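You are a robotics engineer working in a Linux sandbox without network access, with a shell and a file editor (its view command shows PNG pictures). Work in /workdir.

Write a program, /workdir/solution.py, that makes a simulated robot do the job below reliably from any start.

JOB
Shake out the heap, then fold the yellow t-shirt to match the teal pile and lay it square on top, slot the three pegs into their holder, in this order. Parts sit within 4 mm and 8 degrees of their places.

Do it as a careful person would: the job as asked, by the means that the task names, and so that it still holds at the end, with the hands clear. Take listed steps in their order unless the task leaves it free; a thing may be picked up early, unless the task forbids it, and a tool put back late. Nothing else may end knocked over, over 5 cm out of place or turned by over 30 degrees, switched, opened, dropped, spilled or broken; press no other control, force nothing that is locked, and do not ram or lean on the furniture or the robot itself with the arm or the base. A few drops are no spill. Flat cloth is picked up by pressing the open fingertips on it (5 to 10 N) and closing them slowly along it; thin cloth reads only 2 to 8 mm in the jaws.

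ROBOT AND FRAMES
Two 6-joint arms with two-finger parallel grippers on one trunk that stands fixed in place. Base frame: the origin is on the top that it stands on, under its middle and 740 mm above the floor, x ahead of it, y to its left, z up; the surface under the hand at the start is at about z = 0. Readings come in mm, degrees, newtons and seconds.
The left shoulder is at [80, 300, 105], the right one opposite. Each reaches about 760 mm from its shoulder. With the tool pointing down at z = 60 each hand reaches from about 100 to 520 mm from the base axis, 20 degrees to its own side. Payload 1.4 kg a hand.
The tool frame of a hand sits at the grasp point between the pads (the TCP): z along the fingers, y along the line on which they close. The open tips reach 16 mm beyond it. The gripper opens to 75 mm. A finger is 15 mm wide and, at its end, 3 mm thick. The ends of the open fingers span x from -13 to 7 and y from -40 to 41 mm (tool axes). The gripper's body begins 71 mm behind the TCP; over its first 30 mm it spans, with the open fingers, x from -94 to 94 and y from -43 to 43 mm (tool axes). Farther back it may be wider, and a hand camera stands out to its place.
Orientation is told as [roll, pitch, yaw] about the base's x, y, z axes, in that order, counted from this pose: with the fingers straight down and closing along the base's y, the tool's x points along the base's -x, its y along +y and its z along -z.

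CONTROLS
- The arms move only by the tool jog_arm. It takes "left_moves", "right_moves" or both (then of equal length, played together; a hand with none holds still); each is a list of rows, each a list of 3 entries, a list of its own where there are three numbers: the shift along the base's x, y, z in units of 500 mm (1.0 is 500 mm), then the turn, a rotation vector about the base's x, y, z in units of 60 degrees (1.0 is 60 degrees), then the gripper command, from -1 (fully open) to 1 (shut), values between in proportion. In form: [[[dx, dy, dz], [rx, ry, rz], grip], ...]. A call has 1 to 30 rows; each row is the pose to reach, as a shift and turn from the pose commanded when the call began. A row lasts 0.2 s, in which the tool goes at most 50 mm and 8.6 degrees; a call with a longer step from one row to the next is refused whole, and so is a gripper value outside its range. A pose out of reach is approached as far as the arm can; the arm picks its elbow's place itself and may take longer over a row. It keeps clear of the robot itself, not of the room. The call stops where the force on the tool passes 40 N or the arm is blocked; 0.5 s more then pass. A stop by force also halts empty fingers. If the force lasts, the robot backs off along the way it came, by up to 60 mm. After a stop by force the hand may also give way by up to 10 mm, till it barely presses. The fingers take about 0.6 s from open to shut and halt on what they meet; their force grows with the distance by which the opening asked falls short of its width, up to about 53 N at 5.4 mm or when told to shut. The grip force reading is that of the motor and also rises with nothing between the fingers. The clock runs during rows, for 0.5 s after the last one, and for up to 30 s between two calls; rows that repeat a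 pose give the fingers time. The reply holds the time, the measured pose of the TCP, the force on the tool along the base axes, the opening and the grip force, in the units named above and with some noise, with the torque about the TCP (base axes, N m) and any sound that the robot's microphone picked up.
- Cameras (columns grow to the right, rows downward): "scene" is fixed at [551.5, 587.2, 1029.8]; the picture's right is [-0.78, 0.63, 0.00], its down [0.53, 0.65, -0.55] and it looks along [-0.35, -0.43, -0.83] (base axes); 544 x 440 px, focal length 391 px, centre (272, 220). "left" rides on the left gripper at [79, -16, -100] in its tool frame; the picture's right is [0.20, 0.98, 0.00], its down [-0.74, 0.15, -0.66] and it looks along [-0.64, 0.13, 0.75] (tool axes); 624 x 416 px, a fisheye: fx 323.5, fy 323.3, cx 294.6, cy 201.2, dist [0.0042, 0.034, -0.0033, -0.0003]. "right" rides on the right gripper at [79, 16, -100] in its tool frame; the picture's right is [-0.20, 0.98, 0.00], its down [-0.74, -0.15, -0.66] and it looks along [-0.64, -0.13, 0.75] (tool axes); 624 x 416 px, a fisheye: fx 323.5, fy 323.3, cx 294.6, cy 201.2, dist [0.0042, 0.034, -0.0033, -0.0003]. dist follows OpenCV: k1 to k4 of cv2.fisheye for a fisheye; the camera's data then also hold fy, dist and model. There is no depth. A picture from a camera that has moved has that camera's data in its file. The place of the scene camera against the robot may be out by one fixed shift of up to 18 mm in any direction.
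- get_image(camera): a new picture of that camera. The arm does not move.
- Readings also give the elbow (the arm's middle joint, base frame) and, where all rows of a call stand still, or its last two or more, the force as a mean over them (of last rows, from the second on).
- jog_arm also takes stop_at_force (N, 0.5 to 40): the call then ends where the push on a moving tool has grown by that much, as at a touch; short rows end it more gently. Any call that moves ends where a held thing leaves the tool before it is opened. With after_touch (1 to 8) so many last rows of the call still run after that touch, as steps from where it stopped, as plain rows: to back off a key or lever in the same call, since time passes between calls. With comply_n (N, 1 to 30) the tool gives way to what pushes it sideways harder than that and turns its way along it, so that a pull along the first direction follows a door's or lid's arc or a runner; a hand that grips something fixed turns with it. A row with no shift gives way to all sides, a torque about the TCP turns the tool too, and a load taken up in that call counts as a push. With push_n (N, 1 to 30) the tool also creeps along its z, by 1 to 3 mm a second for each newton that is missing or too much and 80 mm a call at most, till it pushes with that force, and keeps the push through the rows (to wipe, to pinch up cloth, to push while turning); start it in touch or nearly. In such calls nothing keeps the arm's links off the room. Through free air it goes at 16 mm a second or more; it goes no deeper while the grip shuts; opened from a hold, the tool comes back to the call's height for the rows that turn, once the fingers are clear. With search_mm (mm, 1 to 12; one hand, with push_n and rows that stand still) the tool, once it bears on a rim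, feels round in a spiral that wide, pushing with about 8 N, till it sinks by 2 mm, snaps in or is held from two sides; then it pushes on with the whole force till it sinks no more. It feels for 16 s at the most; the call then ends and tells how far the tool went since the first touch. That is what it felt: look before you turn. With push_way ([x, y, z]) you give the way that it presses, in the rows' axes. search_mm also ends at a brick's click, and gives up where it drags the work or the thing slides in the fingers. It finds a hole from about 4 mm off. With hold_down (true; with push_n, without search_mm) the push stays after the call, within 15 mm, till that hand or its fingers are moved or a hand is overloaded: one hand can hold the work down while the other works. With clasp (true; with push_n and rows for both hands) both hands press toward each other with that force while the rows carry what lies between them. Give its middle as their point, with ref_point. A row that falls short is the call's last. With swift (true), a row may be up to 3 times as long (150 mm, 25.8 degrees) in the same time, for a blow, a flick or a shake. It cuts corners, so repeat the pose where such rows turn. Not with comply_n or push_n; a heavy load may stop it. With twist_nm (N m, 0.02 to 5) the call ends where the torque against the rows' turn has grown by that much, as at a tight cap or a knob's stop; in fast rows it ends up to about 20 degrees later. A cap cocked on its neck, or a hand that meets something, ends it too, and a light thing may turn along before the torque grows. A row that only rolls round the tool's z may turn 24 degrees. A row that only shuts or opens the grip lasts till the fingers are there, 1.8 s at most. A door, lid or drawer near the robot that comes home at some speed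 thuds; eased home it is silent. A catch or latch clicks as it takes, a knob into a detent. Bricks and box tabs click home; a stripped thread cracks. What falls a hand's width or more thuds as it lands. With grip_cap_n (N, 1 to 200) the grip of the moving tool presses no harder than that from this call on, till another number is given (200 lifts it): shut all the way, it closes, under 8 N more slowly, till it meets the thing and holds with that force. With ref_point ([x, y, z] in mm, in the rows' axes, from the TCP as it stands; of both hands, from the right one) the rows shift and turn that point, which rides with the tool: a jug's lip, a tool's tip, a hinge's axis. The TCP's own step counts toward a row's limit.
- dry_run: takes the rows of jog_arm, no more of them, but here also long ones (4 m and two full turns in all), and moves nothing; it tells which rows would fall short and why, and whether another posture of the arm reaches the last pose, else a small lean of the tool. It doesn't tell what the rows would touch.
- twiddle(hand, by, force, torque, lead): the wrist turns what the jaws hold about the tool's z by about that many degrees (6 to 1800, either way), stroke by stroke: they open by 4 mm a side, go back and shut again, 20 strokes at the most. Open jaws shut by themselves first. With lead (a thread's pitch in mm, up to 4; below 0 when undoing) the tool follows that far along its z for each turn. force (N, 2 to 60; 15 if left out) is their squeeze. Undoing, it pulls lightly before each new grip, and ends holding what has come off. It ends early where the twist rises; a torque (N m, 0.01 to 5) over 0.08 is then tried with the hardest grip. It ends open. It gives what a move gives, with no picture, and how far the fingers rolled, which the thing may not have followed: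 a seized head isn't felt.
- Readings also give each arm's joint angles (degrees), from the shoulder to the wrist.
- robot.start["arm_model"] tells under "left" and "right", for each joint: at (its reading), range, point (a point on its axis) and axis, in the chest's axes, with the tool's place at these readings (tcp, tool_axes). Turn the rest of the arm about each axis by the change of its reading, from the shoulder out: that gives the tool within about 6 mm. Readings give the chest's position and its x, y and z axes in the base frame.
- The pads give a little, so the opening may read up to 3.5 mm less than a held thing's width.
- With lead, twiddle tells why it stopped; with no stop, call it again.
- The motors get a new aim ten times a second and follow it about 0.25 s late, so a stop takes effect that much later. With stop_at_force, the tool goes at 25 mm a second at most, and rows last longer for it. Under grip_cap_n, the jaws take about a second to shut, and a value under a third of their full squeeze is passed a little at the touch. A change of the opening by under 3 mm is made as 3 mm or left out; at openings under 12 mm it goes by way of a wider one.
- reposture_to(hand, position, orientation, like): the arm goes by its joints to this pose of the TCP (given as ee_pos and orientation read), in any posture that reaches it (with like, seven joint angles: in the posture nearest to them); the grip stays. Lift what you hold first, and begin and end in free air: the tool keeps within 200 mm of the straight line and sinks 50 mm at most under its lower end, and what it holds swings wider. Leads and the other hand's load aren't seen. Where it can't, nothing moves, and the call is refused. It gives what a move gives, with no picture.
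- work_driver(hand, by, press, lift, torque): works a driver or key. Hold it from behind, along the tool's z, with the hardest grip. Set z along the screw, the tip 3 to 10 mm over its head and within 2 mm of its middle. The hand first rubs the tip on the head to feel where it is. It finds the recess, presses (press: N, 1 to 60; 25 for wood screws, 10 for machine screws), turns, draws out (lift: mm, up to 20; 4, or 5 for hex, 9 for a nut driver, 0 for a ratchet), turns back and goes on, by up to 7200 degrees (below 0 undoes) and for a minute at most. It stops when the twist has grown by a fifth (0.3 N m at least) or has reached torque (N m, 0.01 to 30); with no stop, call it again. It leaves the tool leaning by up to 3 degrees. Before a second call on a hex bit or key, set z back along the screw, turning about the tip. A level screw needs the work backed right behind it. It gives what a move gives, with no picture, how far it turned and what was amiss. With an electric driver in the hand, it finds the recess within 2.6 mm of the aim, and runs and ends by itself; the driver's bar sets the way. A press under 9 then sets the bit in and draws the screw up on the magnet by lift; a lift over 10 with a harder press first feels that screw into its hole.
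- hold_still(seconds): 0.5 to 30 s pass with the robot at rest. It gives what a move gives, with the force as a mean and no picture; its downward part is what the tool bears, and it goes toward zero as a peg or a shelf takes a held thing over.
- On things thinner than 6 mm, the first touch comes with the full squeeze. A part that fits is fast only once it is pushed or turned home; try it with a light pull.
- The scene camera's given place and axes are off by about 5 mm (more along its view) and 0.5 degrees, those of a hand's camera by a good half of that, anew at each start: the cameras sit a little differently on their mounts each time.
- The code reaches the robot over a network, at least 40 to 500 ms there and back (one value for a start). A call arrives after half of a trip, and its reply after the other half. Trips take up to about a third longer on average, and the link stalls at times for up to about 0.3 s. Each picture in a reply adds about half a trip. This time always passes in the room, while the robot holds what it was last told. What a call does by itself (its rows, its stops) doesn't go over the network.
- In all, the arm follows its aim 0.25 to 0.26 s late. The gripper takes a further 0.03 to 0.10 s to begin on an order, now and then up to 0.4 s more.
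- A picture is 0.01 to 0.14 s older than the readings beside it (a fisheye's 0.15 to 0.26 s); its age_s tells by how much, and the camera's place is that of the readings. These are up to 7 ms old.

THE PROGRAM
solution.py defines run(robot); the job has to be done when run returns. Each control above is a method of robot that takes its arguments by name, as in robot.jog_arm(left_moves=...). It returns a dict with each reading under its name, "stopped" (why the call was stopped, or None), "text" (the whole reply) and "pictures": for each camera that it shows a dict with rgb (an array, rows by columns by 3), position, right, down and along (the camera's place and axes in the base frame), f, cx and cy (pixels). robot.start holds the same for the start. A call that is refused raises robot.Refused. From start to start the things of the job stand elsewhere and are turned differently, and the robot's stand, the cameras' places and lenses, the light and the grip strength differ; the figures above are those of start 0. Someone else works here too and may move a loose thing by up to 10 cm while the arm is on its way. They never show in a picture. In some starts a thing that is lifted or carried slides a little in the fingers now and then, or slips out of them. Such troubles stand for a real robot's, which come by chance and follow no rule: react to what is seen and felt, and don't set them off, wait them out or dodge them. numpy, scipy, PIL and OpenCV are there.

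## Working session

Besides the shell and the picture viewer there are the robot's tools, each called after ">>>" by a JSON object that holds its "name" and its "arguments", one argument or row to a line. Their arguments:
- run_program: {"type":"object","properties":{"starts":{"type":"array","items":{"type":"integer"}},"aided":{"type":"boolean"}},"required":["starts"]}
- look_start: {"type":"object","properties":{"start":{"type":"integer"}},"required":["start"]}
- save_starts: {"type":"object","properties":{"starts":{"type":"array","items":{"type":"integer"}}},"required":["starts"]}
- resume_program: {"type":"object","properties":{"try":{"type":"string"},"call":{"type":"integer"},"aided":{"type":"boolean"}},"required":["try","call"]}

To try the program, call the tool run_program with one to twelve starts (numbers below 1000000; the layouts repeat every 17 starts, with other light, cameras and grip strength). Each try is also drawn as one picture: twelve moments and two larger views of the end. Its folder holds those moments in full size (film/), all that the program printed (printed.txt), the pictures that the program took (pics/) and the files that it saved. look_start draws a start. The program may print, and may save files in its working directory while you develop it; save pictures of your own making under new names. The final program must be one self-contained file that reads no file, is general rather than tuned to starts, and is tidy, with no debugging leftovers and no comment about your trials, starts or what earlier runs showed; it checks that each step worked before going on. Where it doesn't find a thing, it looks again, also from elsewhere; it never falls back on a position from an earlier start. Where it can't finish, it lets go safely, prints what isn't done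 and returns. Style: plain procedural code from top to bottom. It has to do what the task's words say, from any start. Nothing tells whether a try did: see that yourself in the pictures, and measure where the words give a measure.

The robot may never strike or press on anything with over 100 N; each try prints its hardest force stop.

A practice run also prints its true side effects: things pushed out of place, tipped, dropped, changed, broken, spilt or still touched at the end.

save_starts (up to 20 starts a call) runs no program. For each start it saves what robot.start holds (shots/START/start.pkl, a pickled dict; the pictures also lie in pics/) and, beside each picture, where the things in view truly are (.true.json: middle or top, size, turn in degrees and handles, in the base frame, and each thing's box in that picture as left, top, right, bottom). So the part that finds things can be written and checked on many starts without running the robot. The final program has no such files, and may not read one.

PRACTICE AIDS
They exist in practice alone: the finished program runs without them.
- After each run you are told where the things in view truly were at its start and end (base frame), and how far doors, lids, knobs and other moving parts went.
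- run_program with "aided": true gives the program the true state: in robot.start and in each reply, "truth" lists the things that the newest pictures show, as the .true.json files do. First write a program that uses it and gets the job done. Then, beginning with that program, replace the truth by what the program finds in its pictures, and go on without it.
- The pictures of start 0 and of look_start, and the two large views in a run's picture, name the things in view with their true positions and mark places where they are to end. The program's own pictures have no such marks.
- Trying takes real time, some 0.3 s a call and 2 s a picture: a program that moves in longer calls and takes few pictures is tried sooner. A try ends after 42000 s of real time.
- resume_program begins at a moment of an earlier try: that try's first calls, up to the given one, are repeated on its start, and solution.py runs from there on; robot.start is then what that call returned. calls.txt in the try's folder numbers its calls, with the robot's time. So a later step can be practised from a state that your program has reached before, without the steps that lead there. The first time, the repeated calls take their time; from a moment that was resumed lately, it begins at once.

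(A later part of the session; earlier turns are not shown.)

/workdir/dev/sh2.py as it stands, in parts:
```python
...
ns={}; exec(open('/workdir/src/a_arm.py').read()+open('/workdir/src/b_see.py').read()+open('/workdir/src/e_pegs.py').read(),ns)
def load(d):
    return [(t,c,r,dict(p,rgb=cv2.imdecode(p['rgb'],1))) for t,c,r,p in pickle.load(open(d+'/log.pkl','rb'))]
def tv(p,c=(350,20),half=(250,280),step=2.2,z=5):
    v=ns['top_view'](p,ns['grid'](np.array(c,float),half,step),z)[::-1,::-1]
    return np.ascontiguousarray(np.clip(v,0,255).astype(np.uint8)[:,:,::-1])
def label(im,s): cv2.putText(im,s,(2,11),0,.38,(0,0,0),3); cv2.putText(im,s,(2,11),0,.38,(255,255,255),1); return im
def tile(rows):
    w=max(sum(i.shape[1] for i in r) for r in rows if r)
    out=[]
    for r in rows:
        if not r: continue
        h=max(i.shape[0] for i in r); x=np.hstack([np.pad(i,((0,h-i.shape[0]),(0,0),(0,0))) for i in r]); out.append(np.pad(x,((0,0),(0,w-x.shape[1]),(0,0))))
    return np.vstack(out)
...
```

```bash
cd /workdir; head -60 runs/026_start9/log.txt | cut -c1-220; ls runs/026_start9 | head -40; cat dev/sh2.py; cat dev/mont.py
```

```text
{'trace': 0, 'pics': 0, 'pics2': 0, 'pegs': 1, 'tries': 8, 'hemx': 152, 'lenient': 1, 'undo': 0, 'udepth': 22, 'views': ((30, 110, 190, -70), (30, -110, 210, 70), (380, 110, 190, 70), (380, -110, 190, -70), (200, 0, 330,
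  fly [-40, -28, -28, -20, -20]
#1 see_pile.park.fly t 2.1 wall 5  
    left [144.2 530.8 149.5] err [-1. -4. -1.] [0.1, -13.7, 70.3] F [1.2, 2.2, 1.7] w 74.9
    right [ 144.1 -535.2  151. ] err [-1. -0.  1.] [-0.2, -13.6, -69.4] F [1.9, -2.5, 1.5] w 74.9
  TRUTH #2 ('peg h', [497.0, -395.0, 8.0], 90.0, 0) ('red p', [497.0, -587.0, 17.0], 90.0, 0) ('red p', [497.0, -540.0, 17.0], 90.0, 0) ('red p', [497.0, -493.0, 17.0], 90.0, 0) ('laund', [280.0, -446.0, 4.0], 87.0, 0)
  TRUTH #2 {'centre': [357.0, 186.0, 33.0], 'corners': [[283.0, 285.0, 5.0], [257.0, 235.0, 1.0], [385.0, 74.0, 6.0], [451.0, 168.0, 18.0]], 'top_z': 115.0, 'own_corners': [[292.0, 183.0, 2.0], [347.0, 181.0, 1.0], [385.
  TRUTH pile [278.0, -443.0, 39.0] 88.0
  pile scene [ 269.44 -434.39] [ 1.   -0.05] 219.21 175.0
  fly [-40, -28, -28, -20, -20]
#3 see_pile.sharpened.look_down t 4.6 wall 14  
    right [ 259.6 -435.2  223.1] err [-1. -0. -2.] [9.1, 32.3, -164.3] F [-1.0, -2.1, 2.2] w 74.9
#4 see_pile.sharpened.look_down t 5.5 wall 16  
    right [ 259.6 -435.1  223.1] err [-0.  0. -0.] [9.1, 32.3, -164.3] F [-0.8, -1.0, 1.8] w 74.9
  TRUTH #5 ('peg h', [497.0, -395.0, 8.0], 90.0, 0) ('red p', [497.0, -587.0, 17.0], 90.0, 0) ('red p', [497.0, -540.0, 17.0], 90.0, 0) ('red p', [497.0, -493.0, 17.0], 90.0, 0)
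  pile hand [ 264. -441.] -2.4 213.0 184.0
  fly [-40, -28, -28, -20, -20]
#6 choose_lane.look_down.fly t 7.6 wall 25  
    right [ 436.2 -357.9  158.8] err [0. 1. 1.] [8.7, 32.4, -104.7] F [-2.9, 2.8, -1.7] w 74.9
#7 choose_lane.look_down.go t 8.5 wall 28  
    right [ 436.2 -358.   158.8] err [ 0. -0.  0.] [8.7, 32.4, -104.7] F [-1.8, 2.5, -2.2] w 74.9
  TRUTH #8 ('peg h', [497.0, -395.0, 8.0], 90.0, 0) ('red p', [497.0, -587.0, 17.0], 90.0, 0) ('red p', [497.0, -540.0, 17.0], 90.0, 0) ('red p', [497.0, -493.0, 17.0], 90.0, 0)
  skew 0.0 [np.float64(-350.0), np.float64(-490.0)]
  fly [-40, -28, -28, -20, -20]
#9 shake_out.see_shirt.park t 10.6 wall 36  
    left [146.3 537.5 151. ] err [1. 3. 1.] [0.1, -13.7, 70.1] F [0.0, -2.7, -2.5] w 74.9
    right [ 147.  -535.4  150.4] err [ 1. -0.  0.] [0.2, -13.2, -70.1] F [0.6, -3.1, 2.4] w 74.9
  TRUTH #10 ('peg h', [497.0, -395.0, 8.0], 90.0, 0) ('red p', [497.0, -587.0, 17.0], 90.0, 0) ('red p', [497.0, -540.0, 17.0], 90.0, 0) ('red p', [497.0, -493.0, 17.0], 90.0, 0) ('laund', [280.0, -446.0, 4.0], 87.0, 0)
  TRUTH #10 {'centre': [357.0, 186.0, 33.0], 'corners': [[283.0, 285.0, 5.0], [257.0, 235.0, 1.0], [385.0, 74.0, 6.0], [451.0, 168.0, 18.0]], 'top_z': 115.0, 'own_corners': [[292.0, 183.0, 2.0], [347.0, 181.0, 1.0], [385
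  TRUTH pile [278.0, -443.0, 39.0] 88.0
  hem [373. 299.] -156.0 -158.2 fit 0.81 width 351.0 length 170.0
  fly [-40, -28, -28, -20, -20]
#11 shake_out.take_heap.take t 14.4 wall 47  
    left [286.8 450.8  55.1] err [ 4.  2. -2.] [-5.7, -1.5, 16.4] F [-0.8, 0.1, 1.9] w 41.0
    right [374.   95.8  65.5] err [-5. -3.  5.] [7.2, -18.7, 14.9] F [-2.6, -4.6, -1.6] w 41.0
  TRUTH #12 ('peg h', [497.0, -395.0, 8.0], 90.0, 0) ('red p', [497.0, -587.0, 17.0], 90.0, 0) ('red p', [497.0, -540.0, 17.0], 90.0, 0) ('red p', [497.0, -493.0, 17.0], 90.0, 0)
  refine left [282. 452.] guess [0. 0.] shift [-38. -45.] agreed 0.0
SETBACK the cloth is not where it was seen
  fly [-40, -28, -28, -20, -20]
#13 shake_out.see_shirt.park t 17.8 wall 59  
    left [143.1 534.1 153. ] err [-2. -1.  3.] [-0.3, -13.4, 69.7] F [1.0, 2.4, 0.9] w 41.0
    right [ 149.1 -528.5  144.8] err [ 4.  6. -5.] [-0.3, -13.9, -70.6] F [0.4, -2.3, 0.4] w 41.0
  TRUTH #14 ('peg h', [497.0, -395.0, 8.0], 90.0, 0) ('red p', [497.0, -587.0, 17.0], 90.0, 0) ('red p', [497.0, -540.0, 17.0], 90.0, 0) ('red p', [497.0, -493.0, 17.0], 90.0, 0) ('laund', [280.0, -446.0, 4.0], 87.0, 0)
  TRUTH #14 {'centre': [357.0, 186.0, 33.0], 'corners': [[283.0, 285.0, 5.0], [257.0, 235.0, 1.0], [385.0, 74.0, 6.0], [451.0, 168.0, 18.0]], 'top_z': 115.0, 'own_corners': [[292.0, 183.0, 2.0], [347.0, 181.0, 1.0], [385
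  TRUTH pile [278.0, -443.0, 39.0] 88.0
  hem [374. 299.] -156.0 -158.1 fit 0.8 width 351.0 length 170.0
  fly [-40, -28, -28, -20, -20]
#15 shake_out.take_heap.take t 21.6 wall 71  
    left [279.1 451.7  58. ] err [-4.  3.  1.] [-5.4, -1.8, 17.0] F [0.5, 0.0, 1.2] w 41.0
    right [374.4  94.   59.7] err [-5. -5. -0.] [7.9, -18.2, 14.9] F [-1.3, -2.5, 0.7] w 41.0
  TRUTH #16 ('peg h', [497.0, -395.0, 8.0], 90.0, 0) ('red p', [497.0, -587.0, 17.0], 90.0, 0) ('red p', [497.0, -540.0, 17.0], 90.0, 0) ('red p', [497.0, -493.0, 17.0], 90.0, 0)
  refine left [282. 452.] guess [0. 0.] shift [ 20. -45.] agreed 0.0
SETBACK the cloth is not where it was seen
  fly [-40, -28, -28, -20, -20]
#17 shake_out.see_shirt.park t 24.9 wall 82  
    left [149.6 531.1 147.4] err [ 4. -4. -3.] [-0.4, -13.1, 69.8] F [1.1, 1.0, 0.2] w 41.0
    right [ 152.7 -533.9  146.7] err [ 7.  1. -3.] [-0.3, -14.0, -70.4] F [1.2, -2.8, 1.4] w 41.0
  TRUTH #18 ('peg h', [497.0, -395.0, 8.0], 90.0, 0) ('red p', [497.0, -587.0, 17.0], 90.0, 0) ('red p', [497.0, -540.0, 17.0], 90.0, 0) ('red p', [497.0, -493.0, 17.0], 90.0, 0) ('laund', [280.0, -446.0, 4.0], 87.0, 0)
  TRUTH #18 {'centre': [357.0, 186.0, 33.0], 'corners': [[283.0, 285.0, 5.0], [257.0, 235.0, 1.0], [385.0, 74.0, 6.0], [451.0, 168.0, 18.0]], 'top_z': 115.0, 'own_corners': [[292.0, 183.0, 2.0], [347.0, 181.0, 1.0], [385
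  TRUTH pile [278.0, -443.0, 39.0] 88.0
calls.txt
film
film.png
log.pkl
log.txt
pics
printed.txt
solution.py
v002_see_pile_scene.jpg
v005_see_pile.sharpened.look_down_right.jpg
v008_choose_lane.look_down_right.jpg
v010_shake_out.see_shirt_scene.jpg
v012_shake_out.take_heap.take_left.jpg
v014_shake_out.see_shirt_scene.jpg
v016_shake_out.take_heap.take_left.jpg
v018_shake_out.see_shirt_scene.jpg
v020_shake_out.take_heap.take_left.jpg
v022_shake_out.see_shirt_scene.jpg
v024_shake_out.take_heap.take_left.jpg
v026_shake_out.see_shirt_scene.jpg
v028_shake_out.take_heap.take_left.jpg
v030_shake_out.see_shirt_scene.jpg
v032_shake_out.take_heap.take_left.jpg
v034_shake_out.see_shirt_scene.jpg
v036_shake_out.take_heap.take_left.jpg
v038_shake_out.see_shirt_scene.jpg
v040_shake_out.take_heap.take_left.jpg
v041_job_scene.jpg
v044_slot_pegs.find_holder_scene.jpg
v046_slot_pegs.survey_pegs_right.jpg
v048_slot_pegs.pick_peg_right.jpg
v058_slot_pegs.insert_peg.rest_on_rail_right.jpg
v060_slot_pegs.insert_peg.rest_on_rail_right.jpg
v064_slot_pegs.insert_peg.rest_on_rail_right.jpg
v069_slot_pegs.insert_peg.corner_first_right.jpg
v071_slot_pegs.insert_peg.corner_first_right.jpg
v076_slot_pegs.survey_pegs_right.jpg
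v078_slot_pegs.pick_peg_right.jpg
v088_slot_pegs.insert_peg.rest_on_rail_right.jpg
v092_slot_pegs.insert_peg.rest_on_rail_right.jpg
# sh2.py out pattern-of-tags runs...   top views (scene + survey) per run, one row per run
import sys,pickle,cv2,numpy as np,re,os
ns={}; exec(open('/workdir/src/a_arm.py').read()+open('/workdir/src/b_see.py').read()+open('/workdir/src/e_pegs.py').read(),ns)
def load(d):
    return [(t,c,r,dict(p,rgb=cv2.imdecode(p['rgb'],1))) for t,c,r,p in pickle.load(open(d+'/log.pkl','rb'))]
def tv(p,c=(350,20),half=(250,280),step=2.2,z=5):
    v=ns['top_view'](p,ns['grid'](np.array(c,float),half,step),z)[::-1,::-1]
    return np.ascontiguousarray(np.clip(v,0,255).astype(np.uint8)[:,:,::-1])
def label(im,s): cv2.putText(im,s,(2,11),0,.38,(0,0,0),3); cv2.putText(im,s,(2,11),0,.38,(255,255,255),1); return im
def tile(rows):
    w=max(sum(i.shape[1] for i in r) for r in rows if r)
    out=[]
    for r in rows:
        if not r: continue
        h=max(i.shape[0] for i in r); x=np.hstack([np.pad(i,((0,h-i.shape[0]),(0,0),(0,0))) for i in r]); out.append(np.pad(x,((0,0),(0,w-x.shape[1]),(0,0))))
    return np.vstack(out)
if __name__=='__main__':
    out,pat=sys.argv[1:3]; step=float(os.environ.get('STEP',2.2)); a,b=map(int,os.environ.get('SL','0,99').split(',')); per=int(os.environ.get('PER',1))
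    c=eval(os.environ.get('C','350,20')); half=eval(os.environ.get('H','250,280')); z=float(os.environ.get('Z',5))
    rows=[]
    for d in sys.argv[3:]:
        rows.append([label(tv(p,c,half,step,z),'%s #%d %s'%(d.split('start')[-1],r['n'],t[:14])) for t,cm,r,p in [e for e in load(d) if re.search(pat,e[0]+'_'+e[1])][a:b]])
    rows=[sum(rows[i:i+per],[]) for i in range(0,len(rows),per)]
    cv2.imwrite(out,tile(rows),[1,88])
import sys,glob,os
from PIL import Image,ImageDraw
# usage: mont.py out cols scale file-or-glob...
out,cols,sc=sys.argv[1],int(sys.argv[2]),float(sys.argv[3])
F=[f for g in sys.argv[4:] for f in sorted(glob.glob(g))]
I=[Image.open(f).convert('RGB') for f in F]
w=int(max(i.width for i in I)*sc); h=int(max(i.height for i in I)*sc)
im=Image.new('RGB',(w*cols,h*((len(I)+cols-1)//cols)))
for k,(f,i) in enumerate(zip(F,I)):
    i=i.resize((int(i.width*sc),int(i.height*sc)),Image.LANCZOS)
    d=ImageDraw.Draw(i); t='/'.join(f.replace('/pics','').split('/')[-2:])[:-4]; d.rectangle((0,0,6*len(t)+4,11),fill=0); d.text((2,0),t,fill=(255,255,255))
    im.paste(i,((k%cols)*w,(k//cols)*h))
im.save(out); print(len(F),im.size)
```

```bash
cd /workdir; python dev/mont.py /tmp/a.png 2 1 runs/026_start9/v010* runs/026_start9/v012*
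```

```text
2 (1248, 440)
```

View /tmp/a.png

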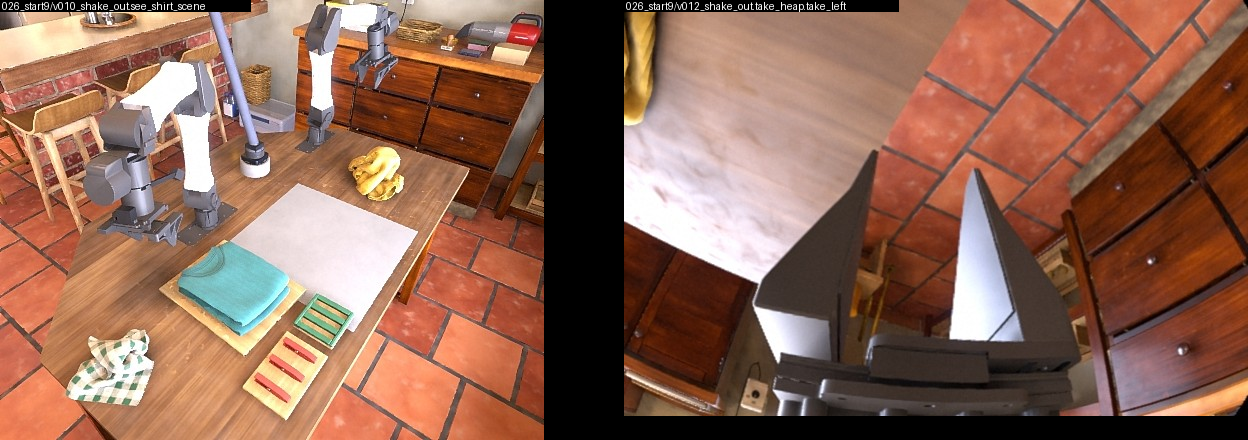

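```bash
cd /workdir; grep -v "^    \|TRUTH\|fly\|^#" runs/026_start2/log.txt | cut -c1-200 | head -90; STEP=3.6 C=350,40 H=260,330 python dev/sh2.py /tmp/a.jpg "see_shirt_scene" runs/026_start2; python - <<'E'
from PIL import Image
i=Image.open('/tmp/a.jpg'); print(i.size)
E
```

```text
{'trace': 0, 'pics': 0, 'pics2': 0, 'pegs': 1, 'tries': 8, 'hemx': 152, 'lenient': 1, 'undo': 0, 'udepth': 22, 'views': ((30, 110, 190, -70), (30, -110, 210, 70), (380, 110, 190, 70), (380, -110, 190,
  pile scene [ 291. -517.] [ 1. -0.] 206.0 174.0
  pile hand [ 279. -521.] -0.8 227.0 182.0
  skew 0.0 [np.float64(-342.0), np.float64(-490.0)]
  hem [442. 238.] 176.0 179.4 fit 0.66 width 288.0 length 195.0
  refine left [295. 278.] guess [0. 0.] shift [-28.  -2.] agreed 0.86
  refine right [390.  66.] guess [0. 0.] shift [-5. 10.] agreed 0.93
MISS ['right']
  refine right [387.  71.] guess [-5. 10.] shift [-5. 10.] agreed 0.88
span 311.32393536468265 tension 1.494064037639154 excess 1.8706410829568654
span 361.5505554498162 tension 4.64090243825067 excess 11.757331040390085
span 385.21789146247846 tension 9.069109827082057 excess 24.92366303405896
  hem [375. 116.] -32.0 -31.8 fit 0.85 width 350.0 length 289.0
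  refine left [534. 256.] guess [0. 0.] shift [-22. -25.] agreed 0.9
  refine right [296. -22.] guess [0. 0.] shift [-20. -12.] agreed 0.95
  refine left [528. 249.] guess [-22. -25.] shift [-30. -28.] agreed 0.88
  refine right [292. -27.] guess [-20. -12.] shift [-20. -10.] agreed 0.96
span 368.38145055748316 tension 0.680428504247684 excess 1.3176427327477995
span 409.5053997563849 tension 2.5629113516400555 excess 5.755668133296922
span 437.08065509166573 tension 7.776800079181261 excess 16.968040465656514
  hem [433. 100.] -36.0 -33.6 fit 0.83 width 349.0 length 277.0
  refine left [540. 234.] guess [0. 0.] shift [-15. -35.] agreed 0.96
  refine right [ 532. -200.] guess [0. 0.] shift [ -8. -15.] agreed 0.93
  refine left [540. 232.] guess [-15. -35.] shift [-20. -30.] agreed 0.92
  refine right [ 532. -205.] guess [ -8. -15.] shift [ -8. -15.] agreed 0.94
span 407.31575848227703 tension 0.9491278073627649 excess 2.726710507955886
span 437.8249263137238 tension 4.159708279232128 excess 12.472126592232513
span 462.95190754703776 tension 9.44379279580373 excess 24.90863597557552
  hem [245.  29.] -4.0 -3.2 fit 1.05 width 310.0 length 300.0
  line [245.  23.] 0.8 width 309.0 length 306.0 filled 0.45
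  neckline 0.6 full False
  refine left [252. 159.] guess [0. 0.] shift [-20. -12.] agreed 0.94
  refine right [ 240. -117.] guess [0. 0.] shift [-20. -10.] agreed 0.94
  hem [330.  47.] 92.0 92.9 fit 1.03 width 307.0 length 300.0
  line [314.  46.] 68.8 width 313.0 length 287.0 filled 0.4
  refine left [426.  44.] guess [0. 0.] shift [ -5. -10.] agreed 0.94
  refine right [191.  59.] guess [0. 0.] shift [-18. -12.] agreed 0.97
  refine left [425.  40.] guess [ -5. -10.] shift [ -8. -10.] agreed 0.96
  refine right [186.  48.] guess [-18. -12.] shift [-12. -10.] agreed 0.97
  hem [553.  25.] 176.0 178.7 fit 0.93 width 352.0 length 413.0
  refine left [550. 204.] guess [0. 0.] shift [-25. -20.] agreed 0.94
  refine right [167.  45.] guess [0. 0.] shift [-15. -10.] agreed 0.98
  refine left [550. 204.] guess [-25. -20.] shift [-32. -20.] agreed 0.91
  refine right [164.  44.] guess [-15. -10.] shift [-15.  -8.] agreed 0.98
span 400.7002210427453 tension 0.6505223145150753 excess 6.698100165382158
span 432.4808290764228 tension 5.701561321033548 excess 15.807796148543389
span 456.6445186455696 tension 10.400700230478199 excess 28.72595136397001
  hem [326. 144.] -40.0 -42.0 fit 0.88 width 342.0 length 367.0
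  refine left [544. 260.] guess [0. 0.] shift [-18. -22.] agreed 0.92
  refine right [ 398. -188.] guess [0. 0.] shift [-18.  -8.] agreed 0.97
  refine left [541. 250.] guess [-18. -22.] shift [-20. -25.] agreed 0.93
  refine right [ 398. -188.] guess [-18.  -8.] shift [-15. -10.] agreed 0.98
span 446.2311299141196 tension 0.39980107206156795 excess 0.5015103432002945
span 488.2396157245248 tension 2.6999963406424046 excess 4.497267437997692
  hem [369.  70.] -16.0 -19.4 fit 0.93 width 330.0 length 309.0
  refine left [596. 278.] guess [0. 0.] shift [-15. -35.] agreed 0.93
  refine right [323. -47.] guess [0. 0.] shift [-18. -15.] agreed 0.96
  refine left [596. 278.] guess [-15. -35.] shift [-18. -35.] agreed 0.9
  refine right [316. -56.] guess [-18. -15.] shift [-18. -18.] agreed 0.96
span 414.37423994556985 tension 0.9931029561585936 excess 1.4712411122563083
span 452.47753360981727 tension 4.347224668743248 excess 7.4195942801326
span 474.5945860110151 tension 7.233903416273281 excess 19.122301274625045
STOPPED the shirt does not come to lie flat
  holder [ 490.5 -393.6    3.9] [ 1.8  0.5 -1.4] misfit 0.006
  red [ 475. -588.] -7 84 20
  red [ 475. -542.] -8 73 17
  red [ 470. -494.] -7 52 14
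  red [ 475. -586.] -7 82 23
  red [ 477. -541.] -7 76 19
  red [ 475. -493.] -7 60 14
  peg [ 487.  -494.5    8.1] [ 0.   0.  -6.2] misfit 0.004 was [ 484.3 -495.3    8. ] [ 0.   0.  -7.1]
  ground 7.6 delta 9.5
  holder [ 482.  -391.3    1.3] [ 1.6  0.3 -2. ] misfit 0.032
  held None [ 7.5  4.4 23.9] 1.1 misfit 0.139 grasp [ 2.7 -1.6  9.2]
  holder [ 481.9 -391.     1.3] [ 1.5  0.4 -2. ] misfit 0.029
  held None [ 1.6  5.4 29.2] -0.0 misfit 0.111 grasp [ 2.8 -2.4  9.2]
  holder [ 481.4 -390.9   -0.6] [ 1.4  0.3 -1.9] misfit 0.042
  gap 1.0 0.6999999999999993
  held 8 [0.7 6.4 7.9] -0.1 misfit 0.023 grasp [ 3.8 -1.7  6.7]
  dipped -1.4 [-0.  2.  0.]
  SANK 6.7 at [-1.5 -8.9  1.5]
  holder [ 490.3 -401.6    4.2] [ 1.   0.4 -1.2] misfit 0.016
  seated 30.0 [-0.9  0.7  0. ] [-0. -0. -1.] aside 1.4 misfit 0.012
  red [ 477. -589.] -7 85 20
  red [ 490. -369.] -2 76 18
  red [ 475. -542.] -7 71 16
  red [ 477. -587.] -6 81 19
  red [ 471. -539.] -6 58 14
  peg [ 484.8 -540.5    8.1] [ 0.   0.  -5.6] misfit 0.006 was [ 479.7 -542.4    8. ] [ 0.   0.  -7.1]
  ground 8.9 delta 9.3
(1472, 145)
```

View /tmp/a.jpg

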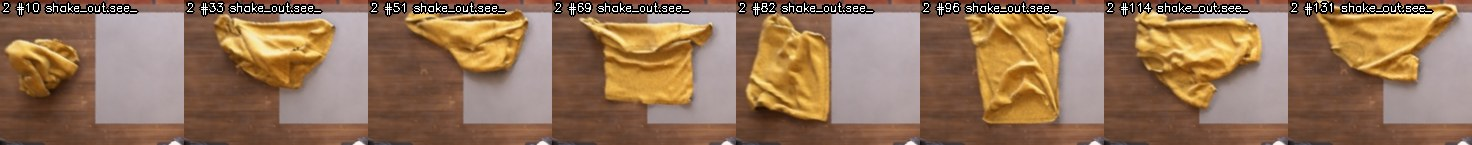

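```bash
cd /workdir; STEP=1.9 C=370,40 H=290,330 python - <<'E'
import sys; sys.path.insert(0,'dev')
from sh2 import *
L=[e for e in load('runs/026_start2') if 'see_shirt' in e[0] or e[0]=='job']
ims=[label(tv(p,(370,40),(290,330),1.8,5),'#%d'%r['n']) for t,c,r,p in L if c=='scene'][:8]
cv2.imwrite('/tmp/a.jpg',tile([ims[:4],ims[4:]]))
E
grep "TRUTH #\(69\|82\|96\) {" runs/026_start2/log.txt | cut -c1-700
```

```text
  TRUTH #69 {'centre': [419.0, 16.0, 8.0], 'corners': [[248.0, 160.0, 10.0], [235.0, -138.0, 8.0], [518.0, -216.0, 13.0], [530.0, 223.0, 6.0]], 'top_z': 47.0, 'own_corners': [[250.0, 149.0, 8.0], [244.0, -135.0, 2.0], [506.0, -211.0, 15.0], [518.0, 220.0, 9.0]], 'lies_open': 0.63, 'neck': [420.0, 23.0, 14.0]}
  TRUTH #82 {'centre': [353.0, 183.0, 11.0], 'corners': [[224.0, 306.0, 5.0], [170.0, 37.0, 4.0], [467.0, 41.0, 7.0], [548.0, 200.0, 19.0]], 'top_z': 45.0, 'own_corners': [[180.0, 40.0, 2.0], [468.0, 50.0, 1.0], [501.0, 158.0, 7.0], [242.0, 286.0, 7.0]], 'lies_open': 0.53, 'neck': [361.0, 130.0, 2.0]}
  TRUTH #96 {'centre': [402.0, 1.0, 8.0], 'corners': [[536.0, 174.0, 17.0], [177.0, 127.0, 13.0], [176.0, -133.0, 16.0], [539.0, -164.0, 5.0]], 'top_z': 35.0, 'own_corners': [[185.0, -130.0, 15.0], [201.0, 88.0, 5.0], [527.0, 126.0, 11.0], [508.0, -111.0, 26.0]], 'lies_open': 0.77, 'neck': [539.0, 8.0, 7.0]}
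```

View /tmp/a.jpg

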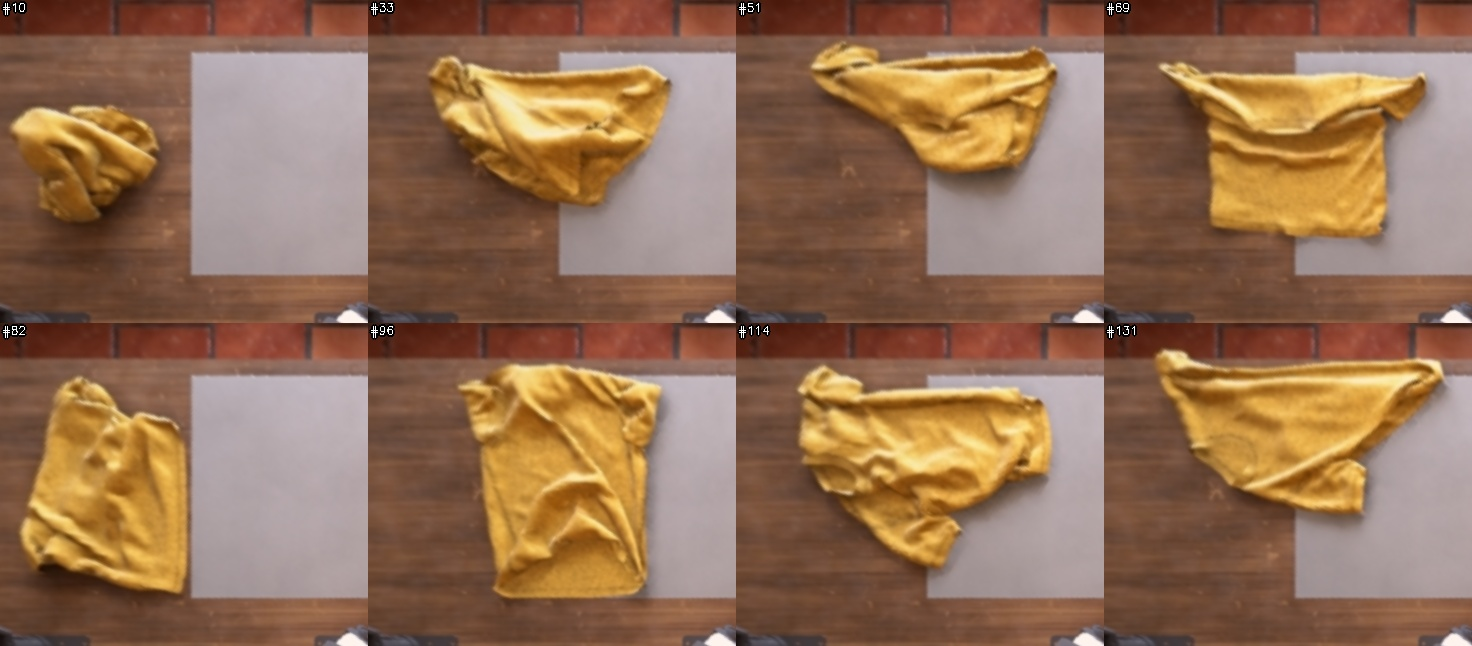

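```bash
cd /workdir; grep -n "edges\|cuff\|MISS\|half\|packet\|STOPPED\|stack \|SETBACK" runs/026_start7/log.txt | cut -c1-200 | grep -v "^[0-9]*:#" | head -40; python - <<'E'
import pickle,json,glob
for s in range(17):
    f=glob.glob('shots/%d/**/*scene*.true.json'%s,recursive=True)
    T=json.load(open(f[0])); T=T if isinstance(T,list) else T.get('things',T)
    p=[t for t in T if 'teal' in t['name']]
    print(s,[(t['centre'],t.get('yaw')) for t in p][:1])
E
ls runs | grep "^01[2-4]" | tr '\n' ' '; grep -n "def stack" -A45 runs/014_start1/solution.py | head -70
```

```text
54:MISS ['right']
331:  cuff 336.0 244.0
353:  edges left [78, 82, 84, 84, 86, 86, 84]
380:MISS ['right']
392:  cuff 336.0 195.0
414:  edges right [76, 76, 30, 75, 79, 81, -15]
415:  edges left [72, 78, 82, 85, 87, 87, 83]
449:MISS ['right']
460:MISS ['right']
472:  half aside -3.0 span 107.0 length 440.0
478:STOPPED the cloth slipped from the fingers
0 [([282.0, -361.0, 39.0], 92.0)]
1 [([275.0, -494.0, 39.0], 96.0)]
2 [([284.0, -519.0, 39.0], 90.0)]
3 [([282.0, -498.0, 39.0], 91.0)]
4 [([277.0, -469.0, 39.0], 95.0)]
5 [([282.0, -486.0, 39.0], 89.0)]
6 [([287.0, -481.0, 39.0], 87.0)]
7 [([281.0, -501.0, 39.0], 88.0)]
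8 [([284.0, -476.0, 39.0], 95.0)]
9 [([278.0, -443.0, 39.0], 88.0)]
10 [([284.0, -491.0, 39.0], 89.0)]
11 [([274.0, -459.0, 39.0], 100.0)]
12 [([280.0, -321.0, 39.0], 92.0)]
13 [([279.0, -495.0, 39.0], 89.0)]
14 [([279.0, -366.0, 39.0], 93.0)]
15 [([290.0, -496.0, 39.0], 89.0)]
16 [([274.0, -451.0, 39.0], 97.0)]
012_start1 012_start13 012_start15 012_start16 012_start18 012_start21 012_start25 012_start30 012_start32 012_start33 012_start4 012_start8 013_start1 013_start2 013_start3 013_start4 013_start5 013_start6 014_start1 014_start13 014_start15 014_start16 014_start18 014_start2 014_start21 014_start25 014_start3 014_start4 014_start5 014_start8 766:def stack(points, along, pile):
767-    """Lift the folded shirt by its open end and draw it onto the pile."""
768-    centre, axis, length, width = pile
769-    back, depth = V['pback'], V['pdepth']
770-    views = {h: (at(centre - axis * (length / 2 - back) + SIDE[h] * left_of(axis) * width / 2, PILE_TOP + HOVER),
771-                 tool(angle(axis), -SIDE[h] * left_of(axis) * 15)) for h in HANDS}
772-    axes = plan(views)[0]
773-    fly({h: (views[h][0], axes[h]) for h in HANDS}, 130, 75)
774-    corners = {}
775-    for h in HANDS:
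776-        side = SIDE[h] * left_of(axis)
777-        corner = centre + side * width / 2 - axis * length / 2
778-        near = nearby(footprint(look(h), teal, corner, 90, 1, (30, PILE_TOP)), corner, 75)
779-        corners[h] = corner_of(near, side, -axis) if len(near) > 500 else corner
780-        log('  pile corner', h, corner.round(), (corners[h] - corner).round(1))  #dbg
781-    own_length = np.ptp(points @ along)
782-    slant = heading(V['pslant'])
783-    take(corner_spots(points, along, -along, back, V['pslant']), depth=depth, thick=20, slope=V['pslope'], least=3.5)
784-    inside = back + slant[1] * (depth - 3)
785-    half, start, hang = span() / 2 + V['ptaut'], midpoint(), own_length - inside - 12
786-    end = (corners["left"] + corners["right"]) / 2 + axis * (inside + V['inset'])
787-    roll, lean = V['proll'], max(V['pslope'], 30)
788-    path = ((8, 55, 20), (hang * 0.25, hang * 0.65, 50), (hang * 0.6, hang + 10, 80), (hang * 0.8, hang + PILE_TOP + 30, 90))
789-    care = V['pcare']
790-    carry([pair(start + along * s, half, z, angle(along), a * roll, lean) for s, z, a in path], care, step=36)
791-    for h in HANDS: look(h)  #dbg
792-    look('scene')  #dbg
793-    far = hang + V['drag']
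794-    carry([pair(end + axis * far, half, hang + PILE_TOP + 25, angle(axis), 90 * roll, lean)], care, step=32, rest=3)
795-    look('scene')  #dbg
796-    path = ((far - 3, hang - 8, 85), (far * 0.72, hang * 0.72, 60), (far * 0.36, hang * 0.42, 35), (12, 40, 12), (0, 16, 0))
797-    carry([pair(end + axis * s, half, PILE_TOP + z, angle(axis), a * roll, lean) for s, z, a in path],
798-          care, floor=PILE_TOP - 20, step=26)
799-    let_go({h: (depth + 8) * slant @ [SIDE[h] * left_of(axis), -axis] for h in HANDS})
800-
801-
802-import time, pickle, inspect
803-V = {}
804-def log(*a):
805-    with open('log.txt', 'a') as f: print(*a, file=f)
806-def where():
807-    names = [f.function for f in inspect.stack(0)[2:]]
808-    names = names[:names.index('run')] if 'run' in names else names
809-    names = [n for n in names if n not in ('play', 'follow', 'look', 'job', '<dictcomp>', '<listcomp>')]
810-    return '.'.join(names[::-1][:3]) or 'job'
811-def note(rows):
```

```bash
cd /workdir; cat dev/stk.py dev/hang.py dev/flare.py; python dev/stk.py /tmp/a.jpg runs/026_start{4,8,3,6,0,12,14,5}
```

```text
# stk.py out runs... : packet on table (hand), final (scene), final (hand), with the true pile outline
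import sys; sys.path.insert(0,'/workdir/dev')
from sh2 import *
rows=[]
for d in sys.argv[2:]:
    L=load(d); row=[]
    T=[e for e in L if e[1]=='scene' and e[2].get('truth')]
    P=[k for e in L for k in (e[2].get('truth') or []) if 'teal' in k['name'] and k['centre'][2]>30]
    pile=P[-1]
    for pat,z in (('fold_in_half.sharpened',20),('see_stack_scene',66),('see_stack.sharpened',66)):
        E=[e for e in L if re.search(pat,e[0]+'_'+e[1])]
        if not E: row.append(np.zeros((245,245,3),np.uint8)); continue
        t,c,r,p=E[-1]; y=[k for k in r['truth'] if 'yellow' in k['name']][0]
        ctr=np.array(y['centre'][:2] if z<30 else pile['centre'][:2],float); st=1.35
        im=tv(p,ctr,(165,165),st,z)
        px=lambda P:np.int32(np.round((165-(np.array(P)[...,:2]-ctr))/st))[...,::-1].copy()
        if z>30:
            u=ns['heading'](pile['yaw']-90); v=ns['left_of'](u)
            cv2.polylines(im,[px([ctr+u*a*114.5+v*b*94.5 for a,b in((1,1),(1,-1),(-1,-1),(-1,1))])],True,(255,0,0),1)
        if c!='scene': cv2.polylines(im,[px(y['corners'])],True,(0,0,255),1)
        row.append(label(im,'%s #%d top %s'%(d.split('start')[-1],r['n'],y['top_z'])))
    rows.append(row)
rows=[sum(rows[i:i+2],[]) for i in range(0,len(rows),2)]
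cv2.imwrite(sys.argv[1],tile(rows),[1,90])
import sys; sys.path.insert(0,'/workdir/dev')
from sh2 import *
rows=[]
for d in sys.argv[2:]:
    L=load(d); row=[]
    pile=[k for e in L for k in (e[2].get('truth') or []) if 'teal' in k['name'] and k['centre'][2]>30][-1]
    for t,c,r,p in L:
        if c=='scene' and re.search('stack',t) and 'see_pile' not in t:
            u,v=ns['project'](p,np.array(pile['centre'])+[-30,0,80]); u,v=int(u),int(v)
            im=np.pad(p['rgb'],((100,100),(100,100),(0,0)))[v+100-60:v+100+60,u+100-62:u+100+62,::-1]
            row.append(label(cv2.resize(im,None,fx=2,fy=2,interpolation=cv2.INTER_CUBIC),'%s #%d %s'%(d.split('start')[-1],r['n'],t[:12])))
    rows.append(row[:3])
rows=[sum(rows[i:i+2],[]) for i in range(0,len(rows),2)]
cv2.imwrite(sys.argv[1],tile(rows))
import sys; sys.path.insert(0,'/workdir/dev')
from sh2 import *
def quad(y,u,c):
    v=ns['left_of'](u); P=(np.array(y['corners'])[:,:2]-c)@np.c_[u,v]
    far=P[np.argsort(P[:,0])[2:]]; near=P[np.argsort(P[:,0])[:2]]
    far=far[np.argsort(-far[:,1])]; near=near[np.argsort(-near[:,1])]
    return far,near
for d in sys.argv[1:]:
    L=[(t,c,r) for t,c,r,p in pickle.load(open(d+'/log.pkl','rb'))]
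    pile=[k for e in L for k in (e[2].get('truth') or []) if 'teal' in k['name'] and k['centre'][2]>30][-1]
    out=d[5:].ljust(12)
    for pat in ('fold_in_half.sharpened','see_stack.sharpened'):
        E=[e for e in L if re.search(pat,e[0])]
        if not E: continue
        y=[k for k in E[-1][2]['truth'] if 'yellow' in k['name']][0]
        if 'half' in pat:
            far,near=quad(y,np.array([1.,0]),np.zeros(2)); out+=' table W %3.0f/%3.0f L %3.0f/%3.0f top %d |'%(np.linalg.norm(far[0]-far[1]),np.linalg.norm(near[0]-near[1]),np.linalg.norm(far[0]-near[0]),np.linalg.norm(far[1]-near[1]),y['top_z'])
        else:
            far,near=quad(y,ns['heading'](pile['yaw']-90),np.array(pile['centre'][:2])); out+=' pile W %3.0f/%3.0f farL%s farR%s nearL%s nearR%s top %d'%(np.linalg.norm(far[0]-far[1]),np.linalg.norm(near[0]-near[1]),*[str(x.round().astype(int)).replace(' ',',').replace(',,',',').replace('[,','[') for x in (*far,*near)],y['top_z'])
    print(out)
```

View /tmp/a.jpg

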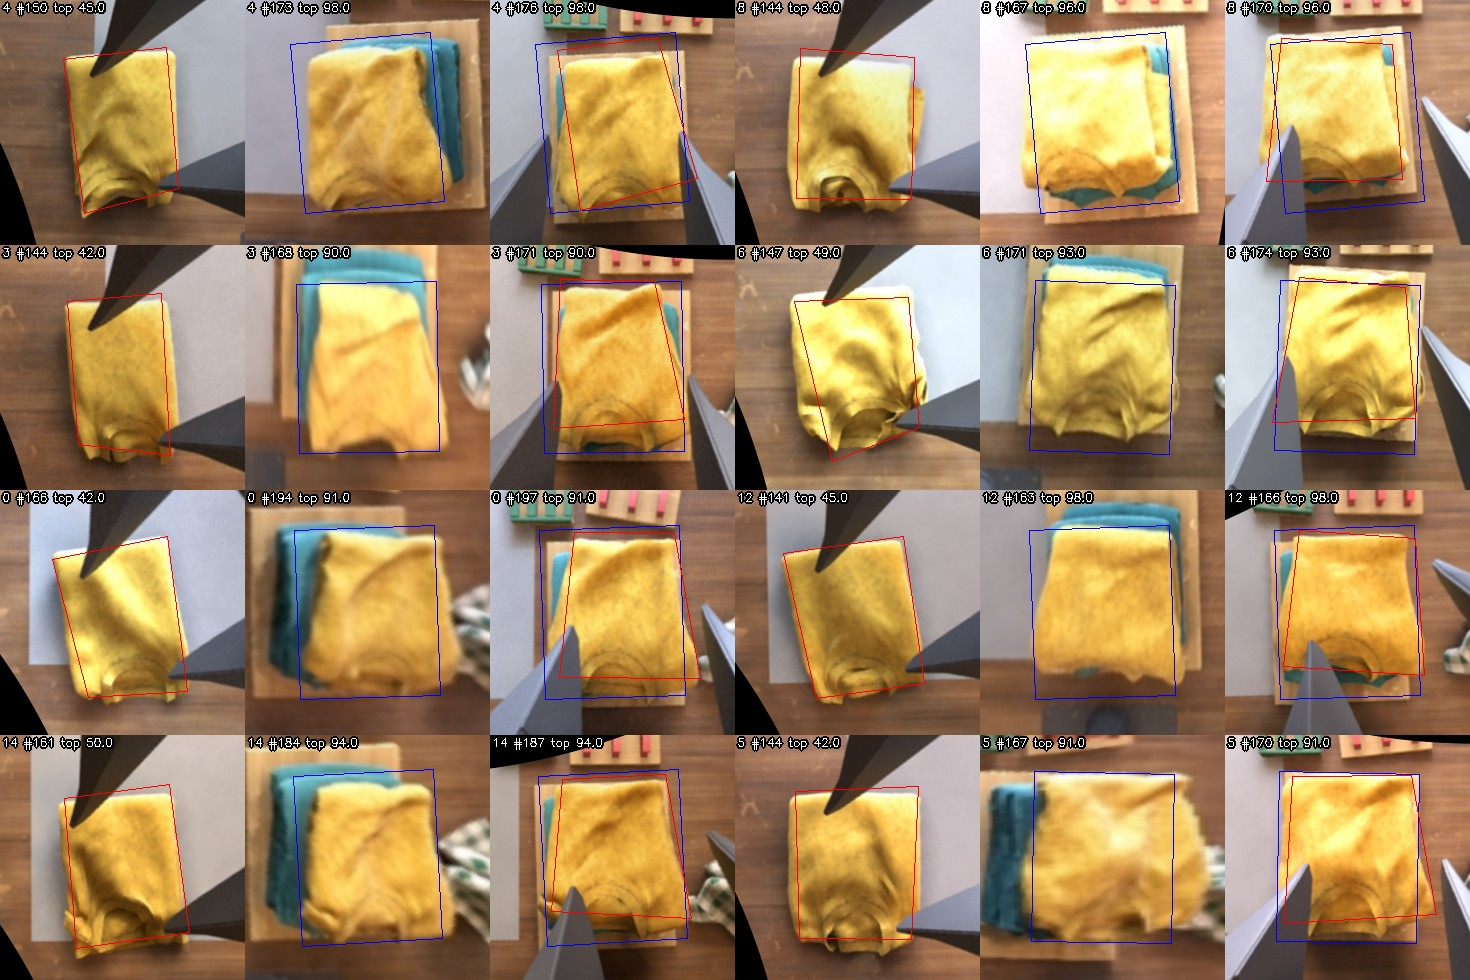

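```bash
cd /workdir; for d in runs/014_start*; do echo $d $(grep -c MISS $d/log.txt) $(grep "STOPPED" $d/log.txt | head -1) ; grep -A2 "stack.take" $d/log.txt | grep " w " | tail -2 | awk '{printf "%s w=%s  ", $1, $NF}'; echo; ls $d | grep stack | tr '\n' ' ' | sed 's/_stack//g;s/.jpg//g' | cut -c1-200; echo; done
```

```text
runs/014_start1 2
left w=4.6  right w=5.5  
v153_left v154_right v156.take.pinch_left v157.take.pinch_right v159.take.pinch_left v160.take.pinch_right v163_left v164_right v165_scene v167_scene v169.let_go_left v170.let_go_right v173.let_go_lef

runs/014_start13 2
left w=5.3  right w=7.5  
v157_left v158_right v160.take.pinch_left v161.take.pinch_right v163.take.pinch_left v164.take.pinch_right v167_left v168_right v169_scene v171_scene v173.let_go_left v174.let_go_right v177.let_go_lef

runs/014_start15 1
left w=5.2  right w=4.4  
v144_left v145_right v147.take.pinch_left v148.take.pinch_right v150.take.pinch_left v151.take.pinch_right v154_left v155_right v156_scene v158_scene v160.let_go_left v161.let_go_right v164.let_go_lef

runs/014_start16 4
right w=74.8  right w=2.7  
v157_left v158_right v160.take.pinch_left v161.take.pinch_right v163.take.pinch_left v164.take.pinch_right v166.take.pinch_left v167.take.pinch_right v169.take.let_go_left v170.take.let_go_right v173.

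runs/014_start18 3
left w=7.6  right w=3.8  
v157_left v158_right v160.take.pinch_left v161.take.pinch_right v163.take.pinch_left v164.take.pinch_right v166.take.pinch_left v167.take.pinch_right v170_left v171_right v172_scene v174_scene v176.le

runs/014_start2 3 STOPPED the fingers do not get hold of the cloth


runs/014_start21 0 STOPPED the cloth slipped from the fingers


runs/014_start25 5
right w=74.5  right w=4.6  
v172_left v173_right v175.take.pinch_left v176.take.pinch_right v178.take.pinch_left v179.take.pinch_right v181.take.pinch_left v182.take.pinch_right v184.take.let_go_right v187.take.let_go_right v189

runs/014_start3 0 STOPPED the cloth slipped from the fingers


runs/014_start4 3
left w=6.6  right w=6.1  
v170_left v171_right v173.take.pinch_left v174.take.pinch_right v176.take.pinch_left v177.take.pinch_right v180_left v181_right v182_scene v184_scene v186.let_go_left v187.let_go_right v190.let_go_lef

runs/014_start5 4 STOPPED the cloth slipped from the fingers


runs/014_start8 2 STOPPED the cloth slipped from the fingers
```

```bash
cd /workdir; python - <<'E'
import sys; sys.path.insert(0,'dev')
from sh2 import *
rows=[]
for s in (1,13,15,18,25,4):
    L=load('runs/014_start%d'%s); row=[]
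    sc=[e for e in L if e[1]=='scene']
    k=[i for i,e in enumerate(sc) if e[0].startswith('stack')][0]
    pile=[k for e in L for k in (e[2].get('truth') or []) if 'teal' in k['name'] and k['centre'][2]>30][-1]
    for j,(t,c,r,p) in enumerate(sc[k-1:k+4]):
        ctr=np.array([280,0,10 if j==0 else 110.]) if j<2 else np.array(pile['centre'])+[0,0,100 if j==2 else 30]
        u,v=ns['project'](p,ctr); u,v=int(u),int(v)
        im=np.pad(p['rgb'],((100,100),(100,100),(0,0)))[v+100-65:v+100+65,u+100-70:u+100+70,::-1]
        row.append(label(cv2.resize(im,None,fx=1.4,fy=1.4,interpolation=cv2.INTER_CUBIC),'%s #%d %s'%(s,r['n'],t[:12])))
    rows.append(row[:4])
rows=[sum(rows[i:i+2],[]) for i in range(0,len(rows),2)]
cv2.imwrite('/tmp/a.jpg',tile(rows))
E
```

```text
(no output)
```

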